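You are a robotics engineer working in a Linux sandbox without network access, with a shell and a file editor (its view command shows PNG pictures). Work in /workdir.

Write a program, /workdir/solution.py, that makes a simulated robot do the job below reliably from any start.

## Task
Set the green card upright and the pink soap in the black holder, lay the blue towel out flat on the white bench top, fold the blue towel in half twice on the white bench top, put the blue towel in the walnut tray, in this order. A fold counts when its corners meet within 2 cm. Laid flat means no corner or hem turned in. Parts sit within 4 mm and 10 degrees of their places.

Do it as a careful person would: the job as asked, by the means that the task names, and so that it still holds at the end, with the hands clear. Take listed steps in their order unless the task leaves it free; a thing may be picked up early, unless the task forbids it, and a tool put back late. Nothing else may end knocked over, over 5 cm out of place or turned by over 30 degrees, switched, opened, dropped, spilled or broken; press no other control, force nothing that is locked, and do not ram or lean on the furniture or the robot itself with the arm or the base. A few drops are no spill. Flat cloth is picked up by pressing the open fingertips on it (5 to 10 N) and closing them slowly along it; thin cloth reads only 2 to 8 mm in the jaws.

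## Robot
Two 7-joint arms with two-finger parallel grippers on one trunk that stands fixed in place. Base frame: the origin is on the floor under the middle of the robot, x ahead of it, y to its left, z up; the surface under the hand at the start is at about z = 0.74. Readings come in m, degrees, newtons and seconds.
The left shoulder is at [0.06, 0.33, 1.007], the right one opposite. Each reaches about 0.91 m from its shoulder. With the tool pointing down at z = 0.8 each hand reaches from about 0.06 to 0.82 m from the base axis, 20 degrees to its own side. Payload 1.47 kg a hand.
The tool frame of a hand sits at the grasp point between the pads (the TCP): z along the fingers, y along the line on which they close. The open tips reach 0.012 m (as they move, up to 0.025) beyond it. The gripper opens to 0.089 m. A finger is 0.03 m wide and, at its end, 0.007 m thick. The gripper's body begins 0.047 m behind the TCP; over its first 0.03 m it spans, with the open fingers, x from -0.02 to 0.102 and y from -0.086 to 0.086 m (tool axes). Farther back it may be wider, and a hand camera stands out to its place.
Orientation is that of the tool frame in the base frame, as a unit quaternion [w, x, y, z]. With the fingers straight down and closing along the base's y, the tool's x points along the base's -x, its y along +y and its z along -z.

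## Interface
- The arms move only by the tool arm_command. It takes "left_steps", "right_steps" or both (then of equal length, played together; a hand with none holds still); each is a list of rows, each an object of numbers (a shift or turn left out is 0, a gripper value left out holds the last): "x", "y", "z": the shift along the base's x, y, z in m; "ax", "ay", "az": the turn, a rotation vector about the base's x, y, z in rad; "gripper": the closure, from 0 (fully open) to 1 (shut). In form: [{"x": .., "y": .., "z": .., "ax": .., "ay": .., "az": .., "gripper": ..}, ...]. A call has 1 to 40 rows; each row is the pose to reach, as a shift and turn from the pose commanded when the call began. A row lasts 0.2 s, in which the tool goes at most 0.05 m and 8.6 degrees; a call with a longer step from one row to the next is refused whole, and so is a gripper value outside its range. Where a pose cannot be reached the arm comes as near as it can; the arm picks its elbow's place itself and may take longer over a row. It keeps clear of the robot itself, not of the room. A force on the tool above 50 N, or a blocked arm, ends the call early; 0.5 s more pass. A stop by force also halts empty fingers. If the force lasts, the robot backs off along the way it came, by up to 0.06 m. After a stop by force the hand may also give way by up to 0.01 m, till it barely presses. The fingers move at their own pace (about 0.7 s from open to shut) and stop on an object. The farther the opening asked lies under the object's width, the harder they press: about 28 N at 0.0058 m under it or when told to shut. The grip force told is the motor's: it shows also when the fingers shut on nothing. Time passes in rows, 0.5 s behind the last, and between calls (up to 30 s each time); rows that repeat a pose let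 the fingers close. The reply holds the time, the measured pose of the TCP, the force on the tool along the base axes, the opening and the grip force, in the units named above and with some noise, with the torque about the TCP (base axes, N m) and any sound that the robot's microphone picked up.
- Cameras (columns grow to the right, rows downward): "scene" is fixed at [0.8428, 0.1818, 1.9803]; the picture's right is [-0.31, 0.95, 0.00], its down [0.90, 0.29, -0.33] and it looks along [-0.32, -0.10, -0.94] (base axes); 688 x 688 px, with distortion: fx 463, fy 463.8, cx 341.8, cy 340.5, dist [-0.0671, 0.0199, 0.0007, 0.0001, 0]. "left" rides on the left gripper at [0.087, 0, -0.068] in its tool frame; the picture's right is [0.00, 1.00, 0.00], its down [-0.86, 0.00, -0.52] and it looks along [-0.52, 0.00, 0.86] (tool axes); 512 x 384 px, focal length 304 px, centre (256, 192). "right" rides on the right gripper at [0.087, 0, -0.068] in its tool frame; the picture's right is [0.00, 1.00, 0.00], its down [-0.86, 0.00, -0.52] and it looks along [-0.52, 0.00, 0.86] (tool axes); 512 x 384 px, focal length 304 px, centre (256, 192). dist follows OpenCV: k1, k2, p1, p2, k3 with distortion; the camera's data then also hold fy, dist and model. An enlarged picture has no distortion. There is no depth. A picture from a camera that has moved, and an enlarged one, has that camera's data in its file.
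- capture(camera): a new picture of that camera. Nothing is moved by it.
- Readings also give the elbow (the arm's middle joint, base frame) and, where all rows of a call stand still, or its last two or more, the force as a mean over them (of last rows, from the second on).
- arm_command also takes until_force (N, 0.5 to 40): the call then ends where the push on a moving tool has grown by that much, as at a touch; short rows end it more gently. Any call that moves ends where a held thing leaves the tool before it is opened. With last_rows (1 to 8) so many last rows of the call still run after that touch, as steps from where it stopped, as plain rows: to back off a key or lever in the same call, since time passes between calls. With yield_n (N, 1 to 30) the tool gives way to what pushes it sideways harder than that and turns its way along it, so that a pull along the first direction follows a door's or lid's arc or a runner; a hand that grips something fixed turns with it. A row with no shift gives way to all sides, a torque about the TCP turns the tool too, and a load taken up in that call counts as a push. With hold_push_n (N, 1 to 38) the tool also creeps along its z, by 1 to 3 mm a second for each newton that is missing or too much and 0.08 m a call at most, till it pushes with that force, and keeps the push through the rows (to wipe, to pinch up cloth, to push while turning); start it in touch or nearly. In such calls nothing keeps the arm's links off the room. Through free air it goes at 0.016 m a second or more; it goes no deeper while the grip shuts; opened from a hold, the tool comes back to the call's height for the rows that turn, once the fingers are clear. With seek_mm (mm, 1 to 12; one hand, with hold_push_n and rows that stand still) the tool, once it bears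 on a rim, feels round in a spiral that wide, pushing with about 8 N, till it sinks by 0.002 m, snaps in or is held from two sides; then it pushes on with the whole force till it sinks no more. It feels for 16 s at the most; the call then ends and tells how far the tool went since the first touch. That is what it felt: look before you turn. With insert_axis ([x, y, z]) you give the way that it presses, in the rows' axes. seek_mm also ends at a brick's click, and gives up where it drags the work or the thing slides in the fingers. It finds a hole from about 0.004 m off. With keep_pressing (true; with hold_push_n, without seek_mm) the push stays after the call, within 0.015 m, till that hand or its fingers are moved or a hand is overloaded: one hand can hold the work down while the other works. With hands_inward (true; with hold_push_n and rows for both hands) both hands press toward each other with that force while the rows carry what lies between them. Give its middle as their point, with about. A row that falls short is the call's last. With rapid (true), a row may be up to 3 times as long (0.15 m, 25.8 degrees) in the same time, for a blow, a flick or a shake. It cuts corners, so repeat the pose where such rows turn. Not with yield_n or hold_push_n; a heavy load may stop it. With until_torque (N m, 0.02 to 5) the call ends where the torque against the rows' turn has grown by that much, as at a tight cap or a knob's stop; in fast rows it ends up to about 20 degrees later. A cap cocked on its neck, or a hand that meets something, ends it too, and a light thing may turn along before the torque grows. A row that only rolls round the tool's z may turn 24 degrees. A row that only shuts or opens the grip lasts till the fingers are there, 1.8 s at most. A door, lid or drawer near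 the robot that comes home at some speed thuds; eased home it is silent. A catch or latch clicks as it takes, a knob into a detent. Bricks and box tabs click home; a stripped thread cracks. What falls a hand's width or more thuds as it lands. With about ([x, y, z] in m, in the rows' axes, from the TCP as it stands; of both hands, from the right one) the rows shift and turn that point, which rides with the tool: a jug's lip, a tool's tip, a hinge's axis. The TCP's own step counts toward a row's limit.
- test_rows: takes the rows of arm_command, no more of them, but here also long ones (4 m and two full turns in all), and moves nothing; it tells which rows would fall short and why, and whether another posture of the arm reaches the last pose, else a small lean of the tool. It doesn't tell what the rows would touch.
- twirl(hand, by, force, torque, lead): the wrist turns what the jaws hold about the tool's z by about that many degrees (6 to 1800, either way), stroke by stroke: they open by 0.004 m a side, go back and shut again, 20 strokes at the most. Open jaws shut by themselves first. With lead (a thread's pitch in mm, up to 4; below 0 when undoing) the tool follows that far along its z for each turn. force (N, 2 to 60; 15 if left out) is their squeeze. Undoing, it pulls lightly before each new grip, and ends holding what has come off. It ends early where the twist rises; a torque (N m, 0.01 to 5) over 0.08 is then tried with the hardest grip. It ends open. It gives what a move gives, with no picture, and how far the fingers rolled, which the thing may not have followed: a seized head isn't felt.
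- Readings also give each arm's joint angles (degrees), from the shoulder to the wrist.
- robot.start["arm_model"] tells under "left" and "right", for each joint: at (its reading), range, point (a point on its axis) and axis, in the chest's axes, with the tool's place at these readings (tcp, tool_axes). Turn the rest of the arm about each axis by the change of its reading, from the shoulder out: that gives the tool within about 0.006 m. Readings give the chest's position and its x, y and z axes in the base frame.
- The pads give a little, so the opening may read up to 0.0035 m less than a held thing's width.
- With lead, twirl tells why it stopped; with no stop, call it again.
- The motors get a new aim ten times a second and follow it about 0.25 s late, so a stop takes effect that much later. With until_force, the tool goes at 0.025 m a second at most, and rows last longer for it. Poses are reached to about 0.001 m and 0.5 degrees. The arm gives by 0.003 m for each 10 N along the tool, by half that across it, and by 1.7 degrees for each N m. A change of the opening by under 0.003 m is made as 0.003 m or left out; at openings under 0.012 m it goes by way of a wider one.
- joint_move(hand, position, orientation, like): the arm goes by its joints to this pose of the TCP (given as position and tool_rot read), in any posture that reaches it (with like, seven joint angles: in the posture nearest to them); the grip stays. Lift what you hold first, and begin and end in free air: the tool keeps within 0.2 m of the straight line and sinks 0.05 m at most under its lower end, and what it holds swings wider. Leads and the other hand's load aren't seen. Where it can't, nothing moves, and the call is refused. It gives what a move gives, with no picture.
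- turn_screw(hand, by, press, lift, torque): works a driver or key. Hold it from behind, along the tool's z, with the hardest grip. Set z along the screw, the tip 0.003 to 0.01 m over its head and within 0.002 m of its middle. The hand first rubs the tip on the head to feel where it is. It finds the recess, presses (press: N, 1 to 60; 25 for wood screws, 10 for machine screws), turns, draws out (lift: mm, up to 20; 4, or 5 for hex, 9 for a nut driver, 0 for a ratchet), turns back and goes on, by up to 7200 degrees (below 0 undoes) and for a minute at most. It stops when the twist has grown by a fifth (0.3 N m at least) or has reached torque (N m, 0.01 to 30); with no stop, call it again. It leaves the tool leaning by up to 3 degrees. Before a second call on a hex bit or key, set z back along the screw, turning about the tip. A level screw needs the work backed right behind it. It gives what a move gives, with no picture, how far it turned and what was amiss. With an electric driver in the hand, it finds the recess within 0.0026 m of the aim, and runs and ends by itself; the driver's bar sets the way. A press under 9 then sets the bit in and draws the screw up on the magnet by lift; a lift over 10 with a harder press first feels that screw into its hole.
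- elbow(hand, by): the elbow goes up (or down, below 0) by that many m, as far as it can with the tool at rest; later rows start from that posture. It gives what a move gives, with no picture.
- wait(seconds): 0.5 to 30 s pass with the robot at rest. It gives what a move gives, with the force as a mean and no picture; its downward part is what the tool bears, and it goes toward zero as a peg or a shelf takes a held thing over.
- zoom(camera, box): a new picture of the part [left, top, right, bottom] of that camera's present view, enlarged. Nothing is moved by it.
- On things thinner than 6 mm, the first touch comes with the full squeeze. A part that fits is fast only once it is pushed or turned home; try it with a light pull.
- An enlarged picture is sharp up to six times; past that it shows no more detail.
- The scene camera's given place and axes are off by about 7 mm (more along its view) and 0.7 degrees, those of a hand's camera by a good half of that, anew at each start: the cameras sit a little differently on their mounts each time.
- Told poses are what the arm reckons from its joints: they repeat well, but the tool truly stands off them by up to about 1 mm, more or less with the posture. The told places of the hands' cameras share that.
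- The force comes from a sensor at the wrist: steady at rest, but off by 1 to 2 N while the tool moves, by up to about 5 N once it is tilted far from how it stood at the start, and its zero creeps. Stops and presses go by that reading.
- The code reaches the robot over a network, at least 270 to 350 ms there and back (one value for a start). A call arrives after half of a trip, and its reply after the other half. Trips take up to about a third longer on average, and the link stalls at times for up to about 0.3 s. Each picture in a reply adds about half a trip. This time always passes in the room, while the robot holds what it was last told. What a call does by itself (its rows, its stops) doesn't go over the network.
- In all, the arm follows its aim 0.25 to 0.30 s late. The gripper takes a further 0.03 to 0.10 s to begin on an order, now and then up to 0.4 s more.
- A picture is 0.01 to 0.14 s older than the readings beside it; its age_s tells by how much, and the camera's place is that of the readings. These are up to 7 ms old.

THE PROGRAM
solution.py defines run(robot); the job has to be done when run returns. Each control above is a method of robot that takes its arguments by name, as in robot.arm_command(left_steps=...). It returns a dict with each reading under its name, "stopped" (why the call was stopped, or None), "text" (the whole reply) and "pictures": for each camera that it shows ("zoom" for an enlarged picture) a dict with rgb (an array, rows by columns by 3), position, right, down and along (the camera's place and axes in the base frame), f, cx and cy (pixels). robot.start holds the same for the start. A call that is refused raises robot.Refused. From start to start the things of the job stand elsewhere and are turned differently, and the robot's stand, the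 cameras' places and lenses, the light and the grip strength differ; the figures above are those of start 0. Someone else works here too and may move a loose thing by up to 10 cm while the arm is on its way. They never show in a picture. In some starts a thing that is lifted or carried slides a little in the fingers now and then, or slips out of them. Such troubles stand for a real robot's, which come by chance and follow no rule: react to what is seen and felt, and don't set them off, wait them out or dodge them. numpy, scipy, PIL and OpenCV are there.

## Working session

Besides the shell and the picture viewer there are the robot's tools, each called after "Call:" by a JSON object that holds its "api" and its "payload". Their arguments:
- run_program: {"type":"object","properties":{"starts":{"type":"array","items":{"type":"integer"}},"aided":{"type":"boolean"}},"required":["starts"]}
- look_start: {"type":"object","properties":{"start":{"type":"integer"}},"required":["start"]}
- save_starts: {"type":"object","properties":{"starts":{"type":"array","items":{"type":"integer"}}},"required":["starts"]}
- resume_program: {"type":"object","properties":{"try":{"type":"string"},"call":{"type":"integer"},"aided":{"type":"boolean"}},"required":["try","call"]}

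Start 0 reads:
clock: 0.0
left_position: [0.3354, 0.6208, 1.0136]
left_tool_rot: [0.0, 0.0, 1.0, 0.0]
left_ft_force: [0.0, 0.0, 0.0]
left_ft_torque: [0.0, 0.0, 0.0]
left_opening: 0.0888
left_finger_force: 0.1
left_joint angles: [-43.1, -14.8, -3.1, 124.6, -0.8, 70.2, 134.1]
left_elbow: [0.0412, 0.316, 1.3041]
right_position: [0.42, -0.1943, 1.0533]
right_tool_rot: [0.0, 0.001, 1.0, 0.0]
right_ft_force: [0.0, 0.0, 0.0]
right_ft_torque: [0.0, 0.0, 0.0]
right_opening: 0.0888
right_finger_force: 0.0
right_joint angles: [81.5, -30.5, -47.8, 120.3, -22.3, 81.9, -138.6]
right_elbow: [0.0809, -0.4528, 1.2768]
chest position: [-0.0001, -0.0002, 1.007]
chest axes: [[1.0, -0.0002, 0.0], [0.0002, 1.0, 0.0], [0.0, 0.0, 1.0]]
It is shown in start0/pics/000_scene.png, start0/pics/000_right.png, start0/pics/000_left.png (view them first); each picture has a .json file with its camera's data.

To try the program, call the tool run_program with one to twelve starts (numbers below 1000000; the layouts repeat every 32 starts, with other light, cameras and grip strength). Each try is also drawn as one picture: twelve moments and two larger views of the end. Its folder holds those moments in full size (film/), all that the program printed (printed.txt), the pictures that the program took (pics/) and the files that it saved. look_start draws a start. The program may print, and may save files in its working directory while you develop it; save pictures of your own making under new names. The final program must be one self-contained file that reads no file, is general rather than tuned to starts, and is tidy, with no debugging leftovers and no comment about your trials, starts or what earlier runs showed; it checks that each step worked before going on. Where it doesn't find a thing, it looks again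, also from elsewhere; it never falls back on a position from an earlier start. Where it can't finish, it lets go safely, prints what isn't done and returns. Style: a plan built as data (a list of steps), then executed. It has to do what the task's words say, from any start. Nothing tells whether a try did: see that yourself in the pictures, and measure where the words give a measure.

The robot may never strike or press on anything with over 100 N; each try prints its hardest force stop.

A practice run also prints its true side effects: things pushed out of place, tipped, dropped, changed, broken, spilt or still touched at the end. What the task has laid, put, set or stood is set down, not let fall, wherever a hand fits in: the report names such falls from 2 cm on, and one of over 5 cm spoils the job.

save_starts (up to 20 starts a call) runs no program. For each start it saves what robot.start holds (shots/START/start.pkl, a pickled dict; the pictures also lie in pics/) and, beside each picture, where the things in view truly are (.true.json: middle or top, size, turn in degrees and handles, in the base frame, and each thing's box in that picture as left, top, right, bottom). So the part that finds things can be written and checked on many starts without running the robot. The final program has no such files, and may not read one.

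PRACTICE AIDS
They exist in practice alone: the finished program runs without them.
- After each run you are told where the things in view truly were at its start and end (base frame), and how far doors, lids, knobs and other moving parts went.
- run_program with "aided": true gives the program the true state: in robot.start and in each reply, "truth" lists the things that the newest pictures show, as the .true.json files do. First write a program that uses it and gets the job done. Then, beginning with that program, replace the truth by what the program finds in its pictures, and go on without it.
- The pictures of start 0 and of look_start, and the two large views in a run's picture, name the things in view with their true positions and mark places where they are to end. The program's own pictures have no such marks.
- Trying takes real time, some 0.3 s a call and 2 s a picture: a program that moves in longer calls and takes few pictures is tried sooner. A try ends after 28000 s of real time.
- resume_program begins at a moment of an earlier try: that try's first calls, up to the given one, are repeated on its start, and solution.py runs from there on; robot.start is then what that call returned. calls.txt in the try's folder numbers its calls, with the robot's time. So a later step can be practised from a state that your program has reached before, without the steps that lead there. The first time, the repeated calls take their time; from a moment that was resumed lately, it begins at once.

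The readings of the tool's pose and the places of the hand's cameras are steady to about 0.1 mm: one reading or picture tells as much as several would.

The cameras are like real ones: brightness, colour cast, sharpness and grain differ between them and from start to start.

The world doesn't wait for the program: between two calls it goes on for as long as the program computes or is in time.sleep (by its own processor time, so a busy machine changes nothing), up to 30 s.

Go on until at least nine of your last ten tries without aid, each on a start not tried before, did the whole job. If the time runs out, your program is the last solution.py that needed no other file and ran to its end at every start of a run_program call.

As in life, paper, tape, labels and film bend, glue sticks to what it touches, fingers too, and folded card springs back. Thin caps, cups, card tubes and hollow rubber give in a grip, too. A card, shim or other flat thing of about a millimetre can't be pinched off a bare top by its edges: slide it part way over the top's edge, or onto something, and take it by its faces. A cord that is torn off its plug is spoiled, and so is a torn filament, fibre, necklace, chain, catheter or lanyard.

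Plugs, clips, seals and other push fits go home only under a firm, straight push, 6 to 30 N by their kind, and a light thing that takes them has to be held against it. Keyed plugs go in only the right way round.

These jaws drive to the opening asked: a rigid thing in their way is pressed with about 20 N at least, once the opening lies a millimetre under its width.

```bash
cd /workdir && ls -laR . | head -50 && cat start0/pics/*.json; nproc; free -g; python3 -c "import cv2, scipy, numpy; print(cv2.__version__, scipy.__version__, numpy.__version__)"; python3 --version; pip list 2>/dev/null
```

```text
.:
total 16
drwxr-xr-x  4 agent agent 4096 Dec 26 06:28 .
drwxr-xr-x 22 root  root  4096 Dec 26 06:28 ..
drwxr-xr-x  2 agent agent 4096 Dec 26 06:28 pics
drwxr-xr-x  3 agent agent 4096 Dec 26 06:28 start0

./pics:
total 8
drwxr-xr-x 2 agent agent 4096 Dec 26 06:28 .
drwxr-xr-x 4 agent agent 4096 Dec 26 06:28 ..

./start0:
total 12
drwxr-xr-x 3 agent agent 4096 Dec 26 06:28 .
drwxr-xr-x 4 agent agent 4096 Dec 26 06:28 ..
drwxr-xr-x 2 agent agent 4096 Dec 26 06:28 pics

./start0/pics:
total 976
drwxr-xr-x 2 agent agent   4096 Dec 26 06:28 .
drwxr-xr-x 3 agent agent   4096 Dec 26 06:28 ..
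-rw-r--r-- 1 agent agent    195 Jan  1  1970 000_left.json
-rw-r--r-- 1 agent agent 200590 Jan  1  1970 000_left.png
-rw-r--r-- 1 agent agent    198 Jan  1  1970 000_right.json
-rw-r--r-- 1 agent agent 224676 Jan  1  1970 000_right.png
-rw-r--r-- 1 agent agent    275 Jan  1  1970 000_scene.json
-rw-r--r-- 1 agent agent 551328 Jan  1  1970 000_scene.png
{"position": [0.2488, 0.6208, 1.0815], "right": [0.002, 1.0, -0.0012], "down": [0.8559, -0.0011, 0.5171], "along": [0.5171, -0.002, -0.8559], "f": 304.2, "cx": 256.0, "cy": 192.0, "age_s": 0.044}{"position": [0.3329, -0.1936, 1.1201], "right": [0.0035, 1.0, -0.0006], "down": [0.8555, -0.0027, 0.5177], "along": [0.5177, -0.0024, -0.8555], "f": 304.2, "cx": 256.0, "cy": 192.0, "age_s": 0.044}{"position": [0.8428, 0.1818, 1.9803], "right": [-0.3081, 0.9514, 0.0], "down": [0.8972, 0.2905, -0.3327], "along": [-0.3165, -0.1025, -0.943], "f": 463.0, "cx": 341.8, "cy": 340.5, "fy": 463.8, "dist": [-0.0671, 0.0199, 0.0007, 0.0001, 0], "model": "radial", "age_s": 0.088}2
               total        used        free      shared  buff/cache   available
Mem:               3           0           3           0           0           3
Swap:              0           0           0
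4.12.0 1.16.1 2.3.5
Python 3.13.15
```

View /workdir/start0/pics/000_scene.png

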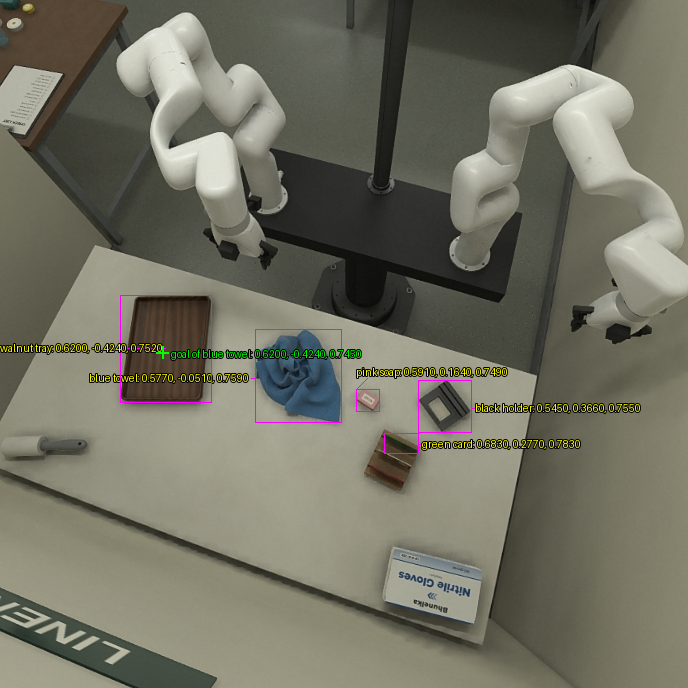

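View /workdir/start0/pics/000_right.png

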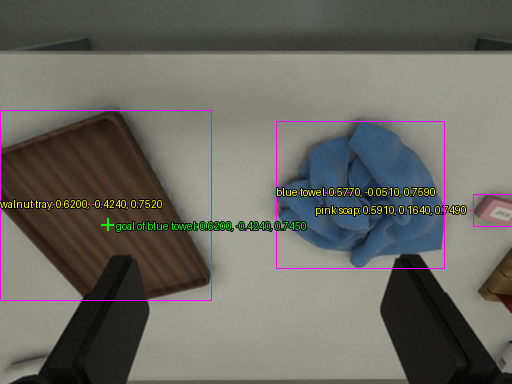

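View /workdir/start0/pics/000_left.png

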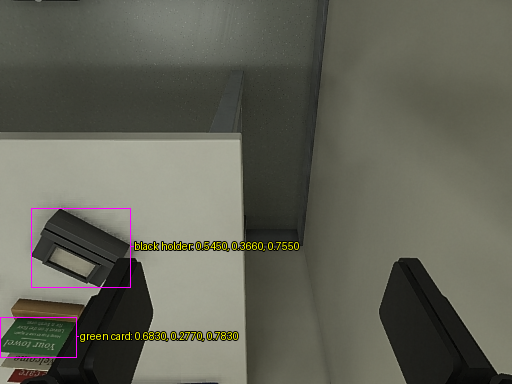

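Call:
{"api": "save_starts", "payload": {"starts": [0,1,2,3,4,5,6,7,8,9,10,11,12,13,14,15]}}

```text
shots/0: start.pkl, pics/000_scene.true.json, pics/000_right.true.json, pics/000_left.true.json
shots/1: start.pkl, pics/000_scene.true.json, pics/000_right.true.json, pics/000_left.true.json
shots/2: start.pkl, pics/000_scene.true.json, pics/000_right.true.json, pics/000_left.true.json
shots/3: start.pkl, pics/000_scene.true.json, pics/000_right.true.json, pics/000_left.true.json
shots/4: start.pkl, pics/000_scene.true.json, pics/000_right.true.json, pics/000_left.true.json
shots/5: start.pkl, pics/000_scene.true.json, pics/000_right.true.json, pics/000_left.true.json
shots/6: start.pkl, pics/000_scene.true.json, pics/000_right.true.json, pics/000_left.true.json
shots/7: start.pkl, pics/000_scene.true.json, pics/000_right.true.json, pics/000_left.true.json
shots/8: start.pkl, pics/000_scene.true.json, pics/000_right.true.json, pics/000_left.true.json
shots/9: start.pkl, pics/000_scene.true.json, pics/000_right.true.json, pics/000_left.true.json
shots/10: start.pkl, pics/000_scene.true.json, pics/000_right.true.json, pics/000_left.true.json
shots/11: start.pkl, pics/000_scene.true.json, pics/000_right.true.json, pics/000_left.true.json
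shots/12: start.pkl, pics/000_scene.true.json, pics/000_right.true.json, pics/000_left.true.json
shots/13: start.pkl, pics/000_scene.true.json, pics/000_right.true.json, pics/000_left.true.json
shots/14: start.pkl, pics/000_scene.true.json, pics/000_right.true.json, pics/000_left.true.json
shots/15: start.pkl, pics/000_scene.true.json, pics/000_right.true.json, pics/000_left.true.json
```

Call:
{"api": "look_start", "payload": {"start": 1}}

```text
clock: 0.0
left_position: [0.2549, 0.6801, 1.0851]
left_tool_rot: [0.001, 0.0, 1.0, 0.0]
left_ft_force: [0.0, 0.0, 0.0]
left_ft_torque: [0.0, 0.0, 0.0]
left_opening: 0.0888
left_finger_force: 0.0
left_joint angles: [-92.8, -17.2, 26.8, 113.1, 7.8, 82.4, 112.0]
left_elbow: [0.0862, 0.2889, 1.3011]
right_position: [0.4614, -0.0321, 1.0089]
right_tool_rot: [0.0, 0.0, 1.0, 0.0]
right_ft_force: [0.0, 0.0, 0.0]
right_ft_torque: [0.0, 0.0, 0.0]
right_opening: 0.0888
right_finger_force: 0.1
right_joint angles: [27.9, 4.5, 9.0, 104.8, -0.8, 70.8, -142.9]
right_elbow: [0.1218, -0.288, 1.295]
chest position: [0.0001, -0.0, 1.007]
chest axes: [[1.0, -0.0002, 0.0], [0.0002, 1.0, 0.0], [0.0, 0.0, 1.0]]
pictures: runs/002_start1/pics/000_scene.png, runs/002_start1/pics/000_right.png, runs/002_start1/pics/000_left.png
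```

```bash
cd /workdir && ls -R shots/0 runs; cat shots/0/pics/*.true.json; echo; python3 -c "
import pickle
d=pickle.load(open('shots/0/start.pkl','rb'))
for k,v in d.items():
    if k=='pictures':
        for c,p in v.items(): print(c,{a:(b if a!='rgb' else b.shape) for a,b in p.items()})
    else: print(k,':',v)
"
```

```text
runs:
002_start1

runs/002_start1:
pics

runs/002_start1/pics:
000_left.json
000_left.png
000_right.json
000_right.png
000_scene.json
000_scene.png

shots/0:
pics
start.pkl

shots/0/pics:
000_left.json
000_left.png
000_left.true.json
000_right.json
000_right.png
000_right.true.json
000_scene.json
000_scene.png
000_scene.true.json
{"time_s": 0.0, "things": [{"name": "black holder", "centre": [0.545, 0.366, 0.755], "size": [0.104, 0.092, 0.03], "yaw": 51.0, "tilt": 0, "foot_top_z": [0.74, 0.77], "box": [31, 208, 130, 287]}, {"name": "green card", "centre": [0.683, 0.277, 0.783], "size": [0.09, 0.002, 0.07], "yaw": -99.0, "tilt": 0, "foot_top_z": [0.748, 0.818], "box": [0, 317, 76, 357]}, {"name": "pink soap", "centre": [0.591, 0.164, 0.749], "size": [0.055, 0.035, 0.019], "yaw": -106.0, "tilt": 0, "foot_top_z": [0.74, 0.759]}, {"name": "blue towel", "centre": [0.577, -0.051, 0.759], "corners": [[0.671, 0.107, 0.744], [0.653, 0.103, 0.743], [0.453, -0.066, 0.753], [0.592, -0.163, 0.767]], "top_z": 0.807, "own_corners": [[0.514, -0.07, 0.743], [0.627, -0.151, 0.743], [0.671, 0.107, 0.744], [0.453, -0.066, 0.753]], "lies_open": 0.33}, {"name": "white bench top", "top": [0.729, -0.1, 0.74], "size": [1.39, 0.69], "yaw": -90.0}, {"name": "tray", "top": [0.62, -0.424, 0.745], "size": [0.213, 0.298], "yaw": -72.0}, {"name": "walnut tray", "centre": [0.62, -0.424, 0.752], "size": [0.225, 0.31, 0.024], "yaw": -72.0, "tilt": 0, "foot_top_z": [0.74, 0.764]}]}{"time_s":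 0.0, "things": [{"name": "black holder", "centre": [0.545, 0.366, 0.755], "size": [0.104, 0.092, 0.03], "yaw": 51.0, "tilt": 0, "foot_top_z": [0.74, 0.77]}, {"name": "green card", "centre": [0.683, 0.277, 0.783], "size": [0.09, 0.002, 0.07], "yaw": -99.0, "tilt": 0, "foot_top_z": [0.748, 0.818]}, {"name": "pink soap", "centre": [0.591, 0.164, 0.749], "size": [0.055, 0.035, 0.019], "yaw": -106.0, "tilt": 0, "foot_top_z": [0.74, 0.759], "box": [473, 194, 512, 226]}, {"name": "blue towel", "centre": [0.577, -0.051, 0.759], "corners": [[0.671, 0.107, 0.744], [0.653, 0.103, 0.743], [0.453, -0.066, 0.753], [0.592, -0.163, 0.767]], "top_z": 0.807, "own_corners": [[0.514, -0.07, 0.743], [0.627, -0.151, 0.743], [0.671, 0.107, 0.744], [0.453, -0.066, 0.753]], "lies_open": 0.33, "box": [276, 121, 444, 268]}, {"name": "white bench top", "top": [0.729, -0.1, 0.74], "size": [1.39, 0.69], "yaw": -90.0}, {"name": "tray", "top": [0.62, -0.424, 0.745], "size": [0.213, 0.298], "yaw": -72.0}, {"name": "walnut tray", "centre": [0.62, -0.424, 0.752], "size": [0.225, 0.31, 0.024], "yaw": -72.0, "tilt": 0, "foot_top_z": [0.74, 0.764], "box": [0, 110, 211, 300]}]}{"time_s": 0.0, "things": [{"name": "black holder", "centre": [0.545, 0.366, 0.755], "size": [0.104, 0.092, 0.03], "yaw": 51.0, "tilt": 0, "foot_top_z": [0.74, 0.77], "box": [418, 380, 471, 432]}, {"name": "green card", "centre": [0.683, 0.277, 0.783], "size": [0.09, 0.002, 0.07], "yaw": -99.0, "tilt": 0, "foot_top_z": [0.748, 0.818], "box": [384, 433, 418, 453]}, {"name": "pink soap", "centre": [0.591, 0.164, 0.749], "size": [0.055, 0.035, 0.019], "yaw": -106.0, "tilt": 0, "foot_top_z": [0.74, 0.759], "box": [356, 389, 379, 411]}, {"name": "blue towel", "centre": [0.577, -0.051, 0.759], "corners": [[0.671, 0.107, 0.744], [0.653, 0.103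, 0.743], [0.453, -0.066, 0.753], [0.592, -0.163, 0.767]], "top_z": 0.807, "own_corners": [[0.514, -0.07, 0.743], [0.627, -0.151, 0.743], [0.671, 0.107, 0.744], [0.453, -0.066, 0.753]], "lies_open": 0.33, "box": [255, 329, 341, 422]}, {"name": "white bench top", "top": [0.729, -0.1, 0.74], "size": [1.39, 0.69], "yaw": -90.0}, {"name": "tray", "top": [0.62, -0.424, 0.745], "size": [0.213, 0.298], "yaw": -72.0}, {"name": "walnut tray", "centre": [0.62, -0.424, 0.752], "size": [0.225, 0.31, 0.024], "yaw": -72.0, "tilt": 0, "foot_top_z": [0.74, 0.764], "box": [120, 295, 211, 402]}]}
stopped : None
text : clock: 0.0
left_position: [0.3354, 0.6208, 1.0136]
left_tool_rot: [0.0, 0.0, 1.0, 0.0]
left_ft_force: [0.0, 0.0, 0.0]
left_ft_torque: [0.0, 0.0, 0.0]
left_opening: 0.0888
left_finger_force: 0.1
left_joint angles: [-43.1, -14.8, -3.1, 124.6, -0.8, 70.2, 134.1]
left_elbow: [0.0412, 0.316, 1.3041]
right_position: [0.42, -0.1943, 1.0533]
right_tool_rot: [0.0, 0.001, 1.0, 0.0]
right_ft_force: [0.0, 0.0, 0.0]
right_ft_torque: [0.0, 0.0, 0.0]
right_opening: 0.0888
right_finger_force: 0.0
right_joint angles: [81.5, -30.5, -47.8, 120.3, -22.3, 81.9, -138.6]
right_elbow: [0.0809, -0.4528, 1.2768]
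chest position: [-0.0001, -0.0002, 1.007]
chest axes: [[1.0, -0.0002, 0.0], [0.0002, 1.0, 0.0], [0.0, 0.0, 1.0]]
clock : 0.0
left_position : [0.3354, 0.6208, 1.0136]
left_tool_rot : [0.0, 0.0, 1.0, 0.0]
left_ft_force : [0.0, 0.0, 0.0]
left_ft_torque : [0.0, 0.0, 0.0]
left_opening : 0.0888
left_finger_force : 0.1
left_joint angles : [-43.1, -14.8, -3.1, 124.6, -0.8, 70.2, 134.1]
left_elbow : [0.0412, 0.316, 1.3041]
right_position : [0.42, -0.1943, 1.0533]
right_tool_rot : [0.0, 0.001, 1.0, 0.0]
right_ft_force : [0.0, 0.0, 0.0]
right_ft_torque : [0.0, 0.0, 0.0]
right_opening : 0.0888
right_finger_force : 0.0
right_joint angles : [81.5, -30.5, -47.8, 120.3, -22.3, 81.9, -138.6]
right_elbow : [0.0809, -0.4528, 1.2768]
chest position : [-0.0001, -0.0002, 1.007]
chest axes : [[1.0, -0.0002, 0.0], [0.0002, 1.0, 0.0], [0.0, 0.0, 1.0]]
scene {'position': array([0.8428, 0.1818, 1.9803]), 'right': array([-0.3081,  0.9514,  0.    ]), 'down': array([ 0.8972,  0.2905, -0.3327]), 'along': array([-0.3165, -0.1025, -0.943 ]), 'f': 463.0, 'cx': 341.8, 'cy': 340.5, 'fy': 463.8, 'dist': array([-0.0671,  0.0199,  0.0007,  0.0001,  0.    ]), 'model': 'radial', 'age_s': 0.088, 'rgb': (688, 688, 3)}
right {'position': array([ 0.3329, -0.1936,  1.1201]), 'right': array([ 3.5e-03,  1.0e+00, -6.0e-04]), 'down': array([ 0.8555, -0.0027,  0.5177]), 'along': array([ 0.5177, -0.0024, -0.8555]), 'f': 304.2, 'cx': 256.0, 'cy': 192.0, 'age_s': 0.044, 'rgb': (384, 512, 3)}
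left {'position': array([0.2488, 0.6208, 1.0815]), 'right': array([ 0.002 ,  1.    , -0.0012]), 'down': array([ 0.8559, -0.0011,  0.5171]), 'along': array([ 0.5171, -0.002 , -0.8559]), 'f': 304.2, 'cx': 256.0, 'cy': 192.0, 'age_s': 0.044, 'rgb': (384, 512, 3)}
arm_model : {'left': {'at': [-43.15, -14.8, -3.09, 124.6, -0.83, 70.19, 134.14], 'range': [[-175.0, 175.0], [-116.0, 118.0], [-175.0, 175.0], [-3.0, 181.0], [-175.0, 175.0], [-95.0, 178.0], [-175.0, 175.0]], 'point': [[0.06, 0.33, 0.0], [0.06, 0.33, 0.0], [0.0054, 0.2788, 0.2833], [0.0405, 0.3156, 0.2967], [0.2824, 0.5664, 0.2534], [0.2824, 0.5664, 0.2534], [0.3353, 0.6209, 0.1564]], 'axis': [[0.0, 0.0, -1.0], [-0.6839, 0.7296, 0.0], [0.1863, 0.1746, -0.9668], [-0.7209, 0.6929, -0.0138], [-0.6552, -0.6751, 0.3391], [-0.7176, 0.6965, -0.0001], [0.0, 0.0002, 1.0]], 'slides': [False, False, False, False, False, False, False], 'tcp': [0.3353, 0.6209, 0.0066], 'tool_axes': [[-1.0, 0.0001, 0.0], [0.0001, 1.0, -0.0002], [0.0, -0.0002, -1.0]]}, 'right': {'at': [81.5, -30.51, -47.78, 120.33, -22.33, 81.89, -138.63], 'range': [[-175.0, 175.0], [-116.0, 118.0], [-175.0, 175.0], [-3.0, 181.0], [-175.0, 175.0], [-95.0, 178.0], [-175.0, 175.0]], 'point': [[0.06, -0.33, 0.0], [0.06, -0.33, 0.0], [0.038, -0.4771, 0.2524], [0.081, -0.4528, 0.2703], [0.3628, -0.2446, 0.2932], [0.3628, -0.2446, 0.2932], [0.4199, -0.1944, 0.1962]], 'axis': [[0.0, 0.0, 1.0], [-0.989, 0.1478, 0.0], [-0.0751, -0.5022, 0.8615], [-0.5703, 0.7303, 0.376], [0.744, 0.6533, -0.1406], [-0.6598, 0.7514, -0.0002], [0.0006, 0.0002, -1.0]], 'slides': [False, False, False, False, False, False, False], 'tcp': [0.42, -0.1944, 0.0464], 'tool_axes': [[-1.0, 0.0014, -0.0006], [0.0014, 1.0, 0.0002], [0.0006, 0.0002, -1.0]]}}
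```

Call:
{"api": "save_starts", "payload": {"starts": [16,17,18,19,20,21,22,23,24,25,26,27,28,29,30,31]}}

```text
shots/16: start.pkl, pics/000_scene.true.json, pics/000_right.true.json, pics/000_left.true.json
shots/17: start.pkl, pics/000_scene.true.json, pics/000_right.true.json, pics/000_left.true.json
shots/18: start.pkl, pics/000_scene.true.json, pics/000_right.true.json, pics/000_left.true.json
shots/19: start.pkl, pics/000_scene.true.json, pics/000_right.true.json, pics/000_left.true.json
shots/20: start.pkl, pics/000_scene.true.json, pics/000_right.true.json, pics/000_left.true.json
shots/21: start.pkl, pics/000_scene.true.json, pics/000_right.true.json, pics/000_left.true.json
shots/22: start.pkl, pics/000_scene.true.json, pics/000_right.true.json, pics/000_left.true.json
shots/23: start.pkl, pics/000_scene.true.json, pics/000_right.true.json, pics/000_left.true.json
shots/24: start.pkl, pics/000_scene.true.json, pics/000_right.true.json, pics/000_left.true.json
shots/25: start.pkl, pics/000_scene.true.json, pics/000_right.true.json, pics/000_left.true.json
shots/26: start.pkl, pics/000_scene.true.json, pics/000_right.true.json, pics/000_left.true.json
shots/27: start.pkl, pics/000_scene.true.json, pics/000_right.true.json, pics/000_left.true.json
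shots/28: start.pkl, pics/000_scene.true.json, pics/000_right.true.json, pics/000_left.true.json
shots/29: start.pkl, pics/000_scene.true.json, pics/000_right.true.json, pics/000_left.true.json
shots/30: start.pkl, pics/000_scene.true.json, pics/000_right.true.json, pics/000_left.true.json
shots/31: start.pkl, pics/000_scene.true.json, pics/000_right.true.json, pics/000_left.true.json
```

```bash
cd /workdir && mkdir -p v && cat > mont.py <<'E'
import sys, cv2, numpy as np
def mont(files, out, cols, scale=1.0, labels=None):
    ims=[]
    for i,f in enumerate(files):
        im = cv2.imread(f) if isinstance(f,str) else f.copy()
        if scale!=1: im=cv2.resize(im,None,fx=scale,fy=scale,interpolation=cv2.INTER_AREA if scale<1 else cv2.INTER_CUBIC)
        if labels: cv2.putText(im,str(labels[i]),(4,16),cv2.FONT_HERSHEY_SIMPLEX,0.55,(0,255,255),1,cv2.LINE_AA)
        ims.append(im)
    h=max(i.shape[0] for i in ims); w=max(i.shape[1] for i in ims)
    rows=(len(ims)+cols-1)//cols
    M=np.zeros((rows*h,cols*w,3),np.uint8)
    for i,im in enumerate(ims):
        M[(i//cols)*h:(i//cols)*h+im.shape[0],(i%cols)*w:(i%cols)*w+im.shape[1]]=im
    cv2.imwrite(out,M)
if __name__=='__main__':
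    import os
    mont(sys.argv[4:],sys.argv[1],int(sys.argv[2]),float(sys.argv[3]),[os.path.basename(f)[:-4] for f in sys.argv[4:]])
E
python3 -c "
from mont import *
for k in range(4):
    r=range(8*k,8*k+8)
    mont([f'shots/{i}/pics/000_scene.png' for i in r],f'v/m{k}.png',4,0.72,list(r))
"
python3 -c "
import json
for i in range(32):
    d=json.load(open(f'shots/{i}/pics/000_scene.true.json'))
    print(i, ' | '.join(f\"{t['name']} {t.get('centre',t.get('top'))} {t.get('size','')} {t.get('yaw',t.get('lies_open'))}\" for t in d['things'] if t['name']!='tray'))
"
```

```text
0 black holder [0.545, 0.366, 0.755] [0.104, 0.092, 0.03] 51.0 | green card [0.683, 0.277, 0.783] [0.09, 0.002, 0.07] -99.0 | pink soap [0.591, 0.164, 0.749] [0.055, 0.035, 0.019] -106.0 | blue towel [0.577, -0.051, 0.759]  0.33 | white bench top [0.729, -0.1, 0.74] [1.39, 0.69] -90.0 | walnut tray [0.62, -0.424, 0.752] [0.225, 0.31, 0.024] -72.0
1 black holder [0.336, 0.272, 0.755] [0.104, 0.092, 0.03] 38.0 | green card [0.522, 0.369, 0.783] [0.09, 0.002, 0.07] -124.0 | pink soap [0.322, 0.44, 0.749] [0.055, 0.035, 0.019] 140.0 | blue towel [0.432, 0.089, 0.759]  0.32 | white bench top [0.579, 0.05, 0.74] [1.39, 0.69] -90.0 | walnut tray [0.486, -0.336, 0.752] [0.225, 0.31, 0.024] -113.0 | red card [0.591, 0.322, 0.783] [0.09, 0.002, 0.07] -124.0
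2 black holder [0.267, 0.375, 0.755] [0.104, 0.092, 0.03] 178.0 | green card [0.566, 0.242, 0.783] [0.09, 0.002, 0.07] -87.0 | pink soap [0.379, 0.397, 0.749] [0.055, 0.035, 0.019] -124.0 | blue towel [0.366, 0.051, 0.763]  0.27 | white bench top [0.529, 0.0, 0.74] [1.39, 0.69] -90.0 | cream card [0.608, 0.244, 0.783] [0.09, 0.002, 0.07] -87.0 | red card [0.65, 0.246, 0.783] [0.09, 0.002, 0.07] -87.0 | oak card rack [0.608, 0.244, 0.751] [0.104, 0.124, 0.022] -87.0
3 black holder [0.313, 0.413, 0.755] [0.104, 0.092, 0.03] -81.0 | green card [0.54, 0.301, 0.783] [0.09, 0.002, 0.07] -61.0 | pink soap [0.235, 0.146, 0.749] [0.055, 0.035, 0.019] -107.0 | blue towel [0.361, 0.008, 0.759]  0.3 | white bench top [0.529, 0.0, 0.74] [1.39, 0.69] -90.0 | cream card [0.577, 0.321, 0.783] [0.09, 0.002, 0.07] -61.0 | red card [0.613, 0.341, 0.783] [0.09, 0.002, 0.07] -61.0 | oak card rack [0.577, 0.321, 0.751] [0.104, 0.124, 0.022] -61.0 | walnut tray [0.512, -0.349, 0.752] [0.225, 0.31, 0.024] -76.0
4 black holder [0.35, 0.365, 0.755] [0.104, 0.092, 0.03] -153.0 | green card [0.486, 0.259, 0.783] [0.09, 0.002, 0.07] -98.0 | pink soap [0.306, 0.221, 0.749] [0.055, 0.035, 0.019] 26.0 | blue towel [0.392, -0.006, 0.76]  0.31 | white bench top [0.579, -0.05, 0.74] [1.39, 0.69] -90.0 | walnut tray [0.445, -0.401, 0.752] [0.225, 0.31, 0.024] -100.0
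5 black holder [0.378, 0.298, 0.755] [0.104, 0.092, 0.03] 55.0 | green card [0.508, 0.414, 0.783] [0.09, 0.002, 0.07] -103.0 | pink soap [0.405, 0.423, 0.749] [0.055, 0.035, 0.019] -99.0 | blue towel [0.479, 0.009, 0.759]  0.32 | white bench top [0.629, 0.0, 0.74] [1.39, 0.69] -90.0 | cream card [0.548, 0.405, 0.783] [0.09, 0.002, 0.07] -103.0 | red card [0.589, 0.395, 0.783] [0.09, 0.002, 0.07] -103.0 | oak card rack [0.548, 0.405, 0.751] [0.104, 0.124, 0.022] -103.0 | walnut tray [0.528, -0.333, 0.752] [0.225, 0.31, 0.024] -70.0
6 black holder [0.438, 0.737, 0.755] [0.104, 0.092, 0.03] -2.0 | green card [0.573, 0.628, 0.783] [0.09, 0.002, 0.07] -68.0 | pink soap [0.443, 0.549, 0.749] [0.055, 0.035, 0.019] 114.0 | blue towel [0.423, 0.304, 0.759]  0.32 | white bench top [0.629, 0.25, 0.74] [1.39, 0.69] -90.0 | walnut tray [0.485, -0.129, 0.752] [0.225, 0.31, 0.024] -101.0 | cream card [0.612, 0.643, 0.783] [0.09, 0.002, 0.07] -68.0 | oak card rack [0.612, 0.643, 0.751] [0.104, 0.124, 0.022] -68.0 | red card [0.65, 0.659, 0.783] [0.09, 0.002, 0.07] -68.0
7 black holder [0.449, 0.642, 0.755] [0.104, 0.092, 0.03] 11.0 | green card [0.66, 0.514, 0.783] [0.09, 0.002, 0.07] -78.0 | pink soap [0.52, 0.536, 0.749] [0.055, 0.035, 0.019] -6.0 | blue towel [0.525, 0.279, 0.759]  0.31 | white bench top [0.629, 0.25, 0.74] [1.39, 0.69] -90.0 | walnut tray [0.514, -0.017, 0.752] [0.225, 0.31, 0.024] -96.0 | cream card [0.701, 0.523, 0.783] [0.09, 0.002, 0.07] -78.0 | oak card rack [0.701, 0.523, 0.751] [0.104, 0.124, 0.022] -78.0 | red card [0.742, 0.531, 0.783] [0.09, 0.002, 0.07] -78.0
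8 black holder [0.326, 0.091, 0.755] [0.104, 0.092, 0.03] -164.0 | green card [0.62, 0.163, 0.783] [0.09, 0.002, 0.07] -112.0 | pink soap [0.343, 0.241, 0.749] [0.055, 0.035, 0.019] -42.0 | blue towel [0.399, -0.127, 0.76]  0.33 | white bench top [0.579, -0.15, 0.74] [1.39, 0.69] -90.0 | cream card [0.659, 0.148, 0.783] [0.09, 0.002, 0.07] -112.0 | oak card rack [0.659, 0.148, 0.751] [0.104, 0.124, 0.022] -112.0 | red card [0.698, 0.132, 0.783] [0.09, 0.002, 0.07] -112.0 | walnut tray [0.468, -0.366, 0.752] [0.225, 0.31, 0.024] -74.0
9 black holder [0.455, 0.617, 0.755] [0.104, 0.092, 0.03] -88.0 | green card [0.721, 0.649, 0.783] [0.09, 0.002, 0.07] -125.0 | pink soap [0.481, 0.729, 0.749] [0.055, 0.035, 0.019] -147.0 | blue towel [0.595, 0.305, 0.762]  0.27 | white bench top [0.679, 0.3, 0.74] [1.39, 0.69] -90.0 | walnut tray [0.526, -0.005, 0.752] [0.225, 0.31, 0.024] -98.0
10 black holder [0.339, 0.468, 0.755] [0.104, 0.092, 0.03] 61.0 | green card [0.531, 0.525, 0.783] [0.09, 0.002, 0.07] -64.0 | pink soap [0.423, 0.604, 0.749] [0.055, 0.035, 0.019] 17.0 | blue towel [0.423, 0.202, 0.761]  0.29 | white bench top [0.579, 0.2, 0.74] [1.39, 0.69] -90.0 | cream card [0.569, 0.544, 0.783] [0.09, 0.002, 0.07] -64.0 | red card [0.607, 0.562, 0.783] [0.09, 0.002, 0.07] -64.0 | oak card rack [0.569, 0.544, 0.751] [0.104, 0.124, 0.022] -64.0 | walnut tray [0.475, -0.134, 0.752] [0.225, 0.31, 0.024] -87.0
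11 black holder [0.5, 0.303, 0.755] [0.104, 0.092, 0.03] 132.0 | green card [0.725, 0.162, 0.783] [0.09, 0.002, 0.07] -106.0 | pink soap [0.482, 0.054, 0.749] [0.055, 0.035, 0.019] -93.0 | blue towel [0.564, -0.174, 0.76]  0.3 | white bench top [0.729, -0.2, 0.74] [1.39, 0.69] -90.0 | cream card [0.766, 0.15, 0.783] [0.09, 0.002, 0.07] -106.0 | walnut tray [0.576, -0.474, 0.752] [0.225, 0.31, 0.024] -88.0 | oak card rack [0.766, 0.15, 0.751] [0.104, 0.124, 0.022] -106.0 | red card [0.806, 0.139, 0.783] [0.09, 0.002, 0.07] -106.0
12 black holder [0.364, 0.272, 0.755] [0.104, 0.092, 0.03] -94.0 | green card [0.506, 0.123, 0.783] [0.09, 0.002, 0.07] -92.0 | pink soap [0.357, 0.103, 0.749] [0.055, 0.035, 0.019] 146.0 | blue towel [0.419, -0.049, 0.759]  0.31 | white bench top [0.579, -0.15, 0.74] [1.39, 0.69] -90.0 | walnut tray [0.545, -0.408, 0.752] [0.225, 0.31, 0.024] -76.0 | cream card [0.548, 0.122, 0.783] [0.09, 0.002, 0.07] -92.0 | red card [0.59, 0.121, 0.783] [0.09, 0.002, 0.07] -92.0 | oak card rack [0.548, 0.122, 0.751] [0.104, 0.124, 0.022] -92.0
13 black holder [0.468, 0.412, 0.755] [0.104, 0.092, 0.03] 133.0 | green card [0.614, 0.359, 0.783] [0.09, 0.002, 0.07] -104.0 | pink soap [0.627, 0.192, 0.749] [0.055, 0.035, 0.019] 152.0 | blue towel [0.508, -0.03, 0.76]  0.29 | white bench top [0.679, -0.05, 0.74] [1.39, 0.69] -90.0 | cream card [0.655, 0.349, 0.783] [0.09, 0.002, 0.07] -104.0
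14 black holder [0.542, 0.203, 0.755] [0.104, 0.092, 0.03] 38.0 | green card [0.748, 0.292, 0.783] [0.09, 0.002, 0.07] -116.0 | pink soap [0.586, 0.382, 0.749] [0.055, 0.035, 0.019] 62.0 | blue towel [0.556, -0.096, 0.763]  0.25 | white bench top [0.729, -0.1, 0.74] [1.39, 0.69] -90.0 | walnut tray [0.679, -0.332, 0.752] [0.225, 0.31, 0.024] -103.0
15 black holder [0.345, 0.397, 0.755] [0.104, 0.092, 0.03] 141.0 | green card [0.589, 0.218, 0.783] [0.09, 0.002, 0.07] -63.0 | pink soap [0.436, 0.248, 0.749] [0.055, 0.035, 0.019] -141.0 | blue towel [0.459, -0.059, 0.758]  0.34 | white bench top [0.579, -0.05, 0.74] [1.39, 0.69] -90.0 | cream card [0.626, 0.237, 0.783] [0.09, 0.002, 0.07] -63.0 | oak card rack [0.626, 0.237, 0.751] [0.104, 0.124, 0.022] -63.0 | red card [0.664, 0.256, 0.783] [0.09, 0.002, 0.07] -63.0
16 black holder [0.589, 0.398, 0.755] [0.104, 0.092, 0.03] -166.0 | green card [0.752, 0.273, 0.783] [0.09, 0.002, 0.07] -102.0 | pink soap [0.624, 0.203, 0.749] [0.055, 0.035, 0.019] -42.0 | blue towel [0.626, -0.068, 0.76]  0.3 | white bench top [0.729, -0.1, 0.74] [1.39, 0.69] -90.0 | walnut tray [0.63, -0.352, 0.752] [0.225, 0.31, 0.024] -77.0
17 black holder [0.427, 0.129, 0.755] [0.104, 0.092, 0.03] 91.0 | green card [0.69, 0.288, 0.783] [0.09, 0.002, 0.07] -106.0 | pink soap [0.619, 0.417, 0.749] [0.055, 0.035, 0.019] -104.0 | blue towel [0.513, -0.044, 0.761]  0.28 | white bench top [0.679, -0.05, 0.74] [1.39, 0.69] -90.0 | walnut tray [0.62, -0.426, 0.752] [0.225, 0.31, 0.024] -72.0
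18 black holder [0.375, 0.327, 0.755] [0.104, 0.092, 0.03] 20.0 | green card [0.586, 0.4, 0.783] [0.09, 0.002, 0.07] -118.0 | pink soap [0.393, 0.44, 0.749] [0.055, 0.035, 0.019] 114.0 | blue towel [0.482, 0.09, 0.761]  0.28 | white bench top [0.629, 0.0, 0.74] [1.39, 0.69] -90.0 | walnut tray [0.511, -0.291, 0.752] [0.225, 0.31, 0.024] -63.0 | cream card [0.623, 0.38, 0.783] [0.09, 0.002, 0.07] -118.0 | red card [0.66, 0.36, 0.783] [0.09, 0.002, 0.07] -118.0 | oak card rack [0.623, 0.38, 0.751] [0.104, 0.124, 0.022] -118.0
19 black holder [0.349, 0.172, 0.755] [0.104, 0.092, 0.03] 97.0 | green card [0.537, 0.246, 0.783] [0.09, 0.002, 0.07] -70.0 | pink soap [0.294, 0.28, 0.749] [0.055, 0.035, 0.019] -130.0 | blue towel [0.483, -0.047, 0.759]  0.34 | white bench top [0.529, -0.1, 0.74] [1.39, 0.69] -90.0 | cream card [0.577, 0.26, 0.783] [0.09, 0.002, 0.07] -70.0 | red card [0.616, 0.275, 0.783] [0.09, 0.002, 0.07] -70.0 | oak card rack [0.577, 0.26, 0.751] [0.104, 0.124, 0.022] -70.0 | walnut tray [0.5, -0.456, 0.752] [0.225, 0.31, 0.024] -65.0
20 black holder [0.561, 0.403, 0.755] [0.104, 0.092, 0.03] -7.0 | green card [0.711, 0.18, 0.783] [0.09, 0.002, 0.07] -61.0 | pink soap [0.618, 0.18, 0.749] [0.055, 0.035, 0.019] 106.0 | blue towel [0.609, -0.021, 0.759]  0.34 | white bench top [0.729, -0.1, 0.74] [1.39, 0.69] -90.0 | cream card [0.747, 0.201, 0.783] [0.09, 0.002, 0.07] -61.0 | oak card rack [0.747, 0.201, 0.751] [0.104, 0.124, 0.022] -61.0 | red card [0.784, 0.221, 0.783] [0.09, 0.002, 0.07] -61.0 | walnut tray [0.643, -0.368, 0.752] [0.225, 0.31, 0.024] -74.0
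21 black holder [0.497, 0.413, 0.755] [0.104, 0.092, 0.03] 102.0 | green card [0.674, 0.528, 0.783] [0.09, 0.002, 0.07] -103.0 | pink soap [0.446, 0.559, 0.749] [0.055, 0.035, 0.019] -146.0 | blue towel [0.51, 0.19, 0.759]  0.32 | white bench top [0.679, 0.15, 0.74] [1.39, 0.69] -90.0 | walnut tray [0.571, -0.239, 0.752] [0.225, 0.31, 0.024] -77.0
22 black holder [0.385, 0.413, 0.755] [0.104, 0.092, 0.03] 68.0 | green card [0.526, 0.255, 0.783] [0.09, 0.002, 0.07] -102.0 | pink soap [0.335, 0.137, 0.749] [0.055, 0.035, 0.019] -36.0 | blue towel [0.483, -0.024, 0.76]  0.31 | white bench top [0.579, -0.05, 0.74] [1.39, 0.69] -90.0 | cream card [0.567, 0.246, 0.783] [0.09, 0.002, 0.07] -102.0 | red card [0.608, 0.237, 0.783] [0.09, 0.002, 0.07] -102.0 | oak card rack [0.567, 0.246, 0.751] [0.104, 0.124, 0.022] -102.0 | walnut tray [0.501, -0.422, 0.752] [0.225, 0.31, 0.024] -62.0 | box of nitrile gloves [0.829, 0.49, 0.773] [0.215, 0.122, 0.066] -86.0
23 black holder [0.476, 0.195, 0.755] [0.104, 0.092, 0.03] 91.0 | green card [0.741, 0.34, 0.783] [0.09, 0.002, 0.07] -118.0 | pink soap [0.646, 0.25, 0.749] [0.055, 0.035, 0.019] 80.0 | blue towel [0.544, 0.013, 0.759]  0.33 | white bench top [0.729, 0.0, 0.74] [1.39, 0.69] -90.0 | walnut tray [0.611, -0.344, 0.752] [0.225, 0.31, 0.024] -95.0
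24 black holder [0.505, 0.269, 0.755] [0.104, 0.092, 0.03] 174.0 | green card [0.727, 0.242, 0.783] [0.09, 0.002, 0.07] -117.0 | pink soap [0.507, 0.405, 0.749] [0.055, 0.035, 0.019] -17.0 | blue towel [0.512, -0.02, 0.76]  0.29 | white bench top [0.679, -0.05, 0.74] [1.39, 0.69] -90.0 | walnut tray [0.602, -0.275, 0.752] [0.225, 0.31, 0.024] -81.0
25 black holder [0.454, 0.364, 0.755] [0.104, 0.092, 0.03] 7.0 | green card [0.608, 0.286, 0.783] [0.09, 0.002, 0.07] -75.0 | pink soap [0.418, 0.2, 0.749] [0.055, 0.035, 0.019] -164.0 | blue towel [0.457, 0.03, 0.761]  0.28 | white bench top [0.629, 0.0, 0.74] [1.39, 0.69] -90.0 | cream card [0.649, 0.297, 0.783] [0.09, 0.002, 0.07] -75.0 | oak card rack [0.649, 0.297, 0.751] [0.104, 0.124, 0.022] -75.0 | red card [0.689, 0.308, 0.783] [0.09, 0.002, 0.07] -75.0 | walnut tray [0.563, -0.332, 0.752] [0.225, 0.31, 0.024] -75.0
26 black holder [0.272, 0.344, 0.755] [0.104, 0.092, 0.03] -125.0 | green card [0.482, 0.345, 0.783] [0.09, 0.002, 0.07] -84.0 | pink soap [0.355, 0.216, 0.749] [0.055, 0.035, 0.019] 73.0 | blue towel [0.373, 0.06, 0.76]  0.29 | white bench top [0.529, 0.0, 0.74] [1.39, 0.69] -90.0 | cream card [0.524, 0.349, 0.783] [0.09, 0.002, 0.07] -84.0 | red card [0.565, 0.354, 0.783] [0.09, 0.002, 0.07] -84.0 | oak card rack [0.524, 0.349, 0.751] [0.104, 0.124, 0.022] -84.0 | walnut tray [0.425, -0.247, 0.752] [0.225, 0.31, 0.024] -89.0
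27 black holder [0.493, 0.039, 0.755] [0.104, 0.092, 0.03] -142.0 | green card [0.659, 0.065, 0.783] [0.09, 0.002, 0.07] -106.0 | pink soap [0.637, 0.24, 0.749] [0.055, 0.035, 0.019] 127.0 | blue towel [0.501, -0.195, 0.762]  0.29 | white bench top [0.679, -0.25, 0.74] [1.39, 0.69] -90.0
28 black holder [0.33, 0.63, 0.755] [0.104, 0.092, 0.03] -164.0 | green card [0.618, 0.417, 0.783] [0.09, 0.002, 0.07] -80.0 | pink soap [0.328, 0.456, 0.749] [0.055, 0.035, 0.019] -151.0 | blue towel [0.526, 0.264, 0.761]  0.29 | white bench top [0.579, 0.2, 0.74] [1.39, 0.69] -90.0 | cream card [0.66, 0.424, 0.783] [0.09, 0.002, 0.07] -80.0 | oak card rack [0.66, 0.424, 0.751] [0.104, 0.124, 0.022] -80.0 | walnut tray [0.505, -0.193, 0.752] [0.225, 0.31, 0.024] -91.0 | red card [0.701, 0.431, 0.783] [0.09, 0.002, 0.07] -80.0
29 black holder [0.453, -0.002, 0.755] [0.104, 0.092, 0.03] 137.0 | green card [0.67, -0.126, 0.783] [0.09, 0.002, 0.07] -56.0 | pink soap [0.69, 0.018, 0.749] [0.055, 0.035, 0.019] 166.0 | blue towel [0.596, -0.31, 0.762]  0.27 | white bench top [0.729, -0.4, 0.74] [1.39, 0.69] -90.0
30 black holder [0.601, 0.288, 0.755] [0.104, 0.092, 0.03] 0.0 | green card [0.702, 0.144, 0.783] [0.09, 0.002, 0.07] -77.0 | pink soap [0.624, 0.086, 0.749] [0.055, 0.035, 0.019] 96.0 | blue towel [0.632, -0.125, 0.76]  0.29 | white bench top [0.779, -0.15, 0.74] [1.39, 0.69] -90.0
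31 black holder [0.376, 0.593, 0.755] [0.104, 0.092, 0.03] -54.0 | green card [0.626, 0.545, 0.783] [0.09, 0.002, 0.07] -60.0 | pink soap [0.5, 0.671, 0.749] [0.055, 0.035, 0.019] -103.0 | blue towel [0.408, 0.348, 0.759]  0.32 | white bench top [0.579, 0.3, 0.74] [1.39, 0.69] -90.0 | walnut tray [0.476, -0.048, 0.752] [0.225, 0.31, 0.024] -83.0 | cream card [0.662, 0.565, 0.783] [0.09, 0.002, 0.07] -60.0 | oak card rack [0.663, 0.565, 0.751] [0.104, 0.124, 0.022] -60.0 | red card [0.699, 0.586, 0.783] [0.09, 0.002, 0.07] -60.0
```

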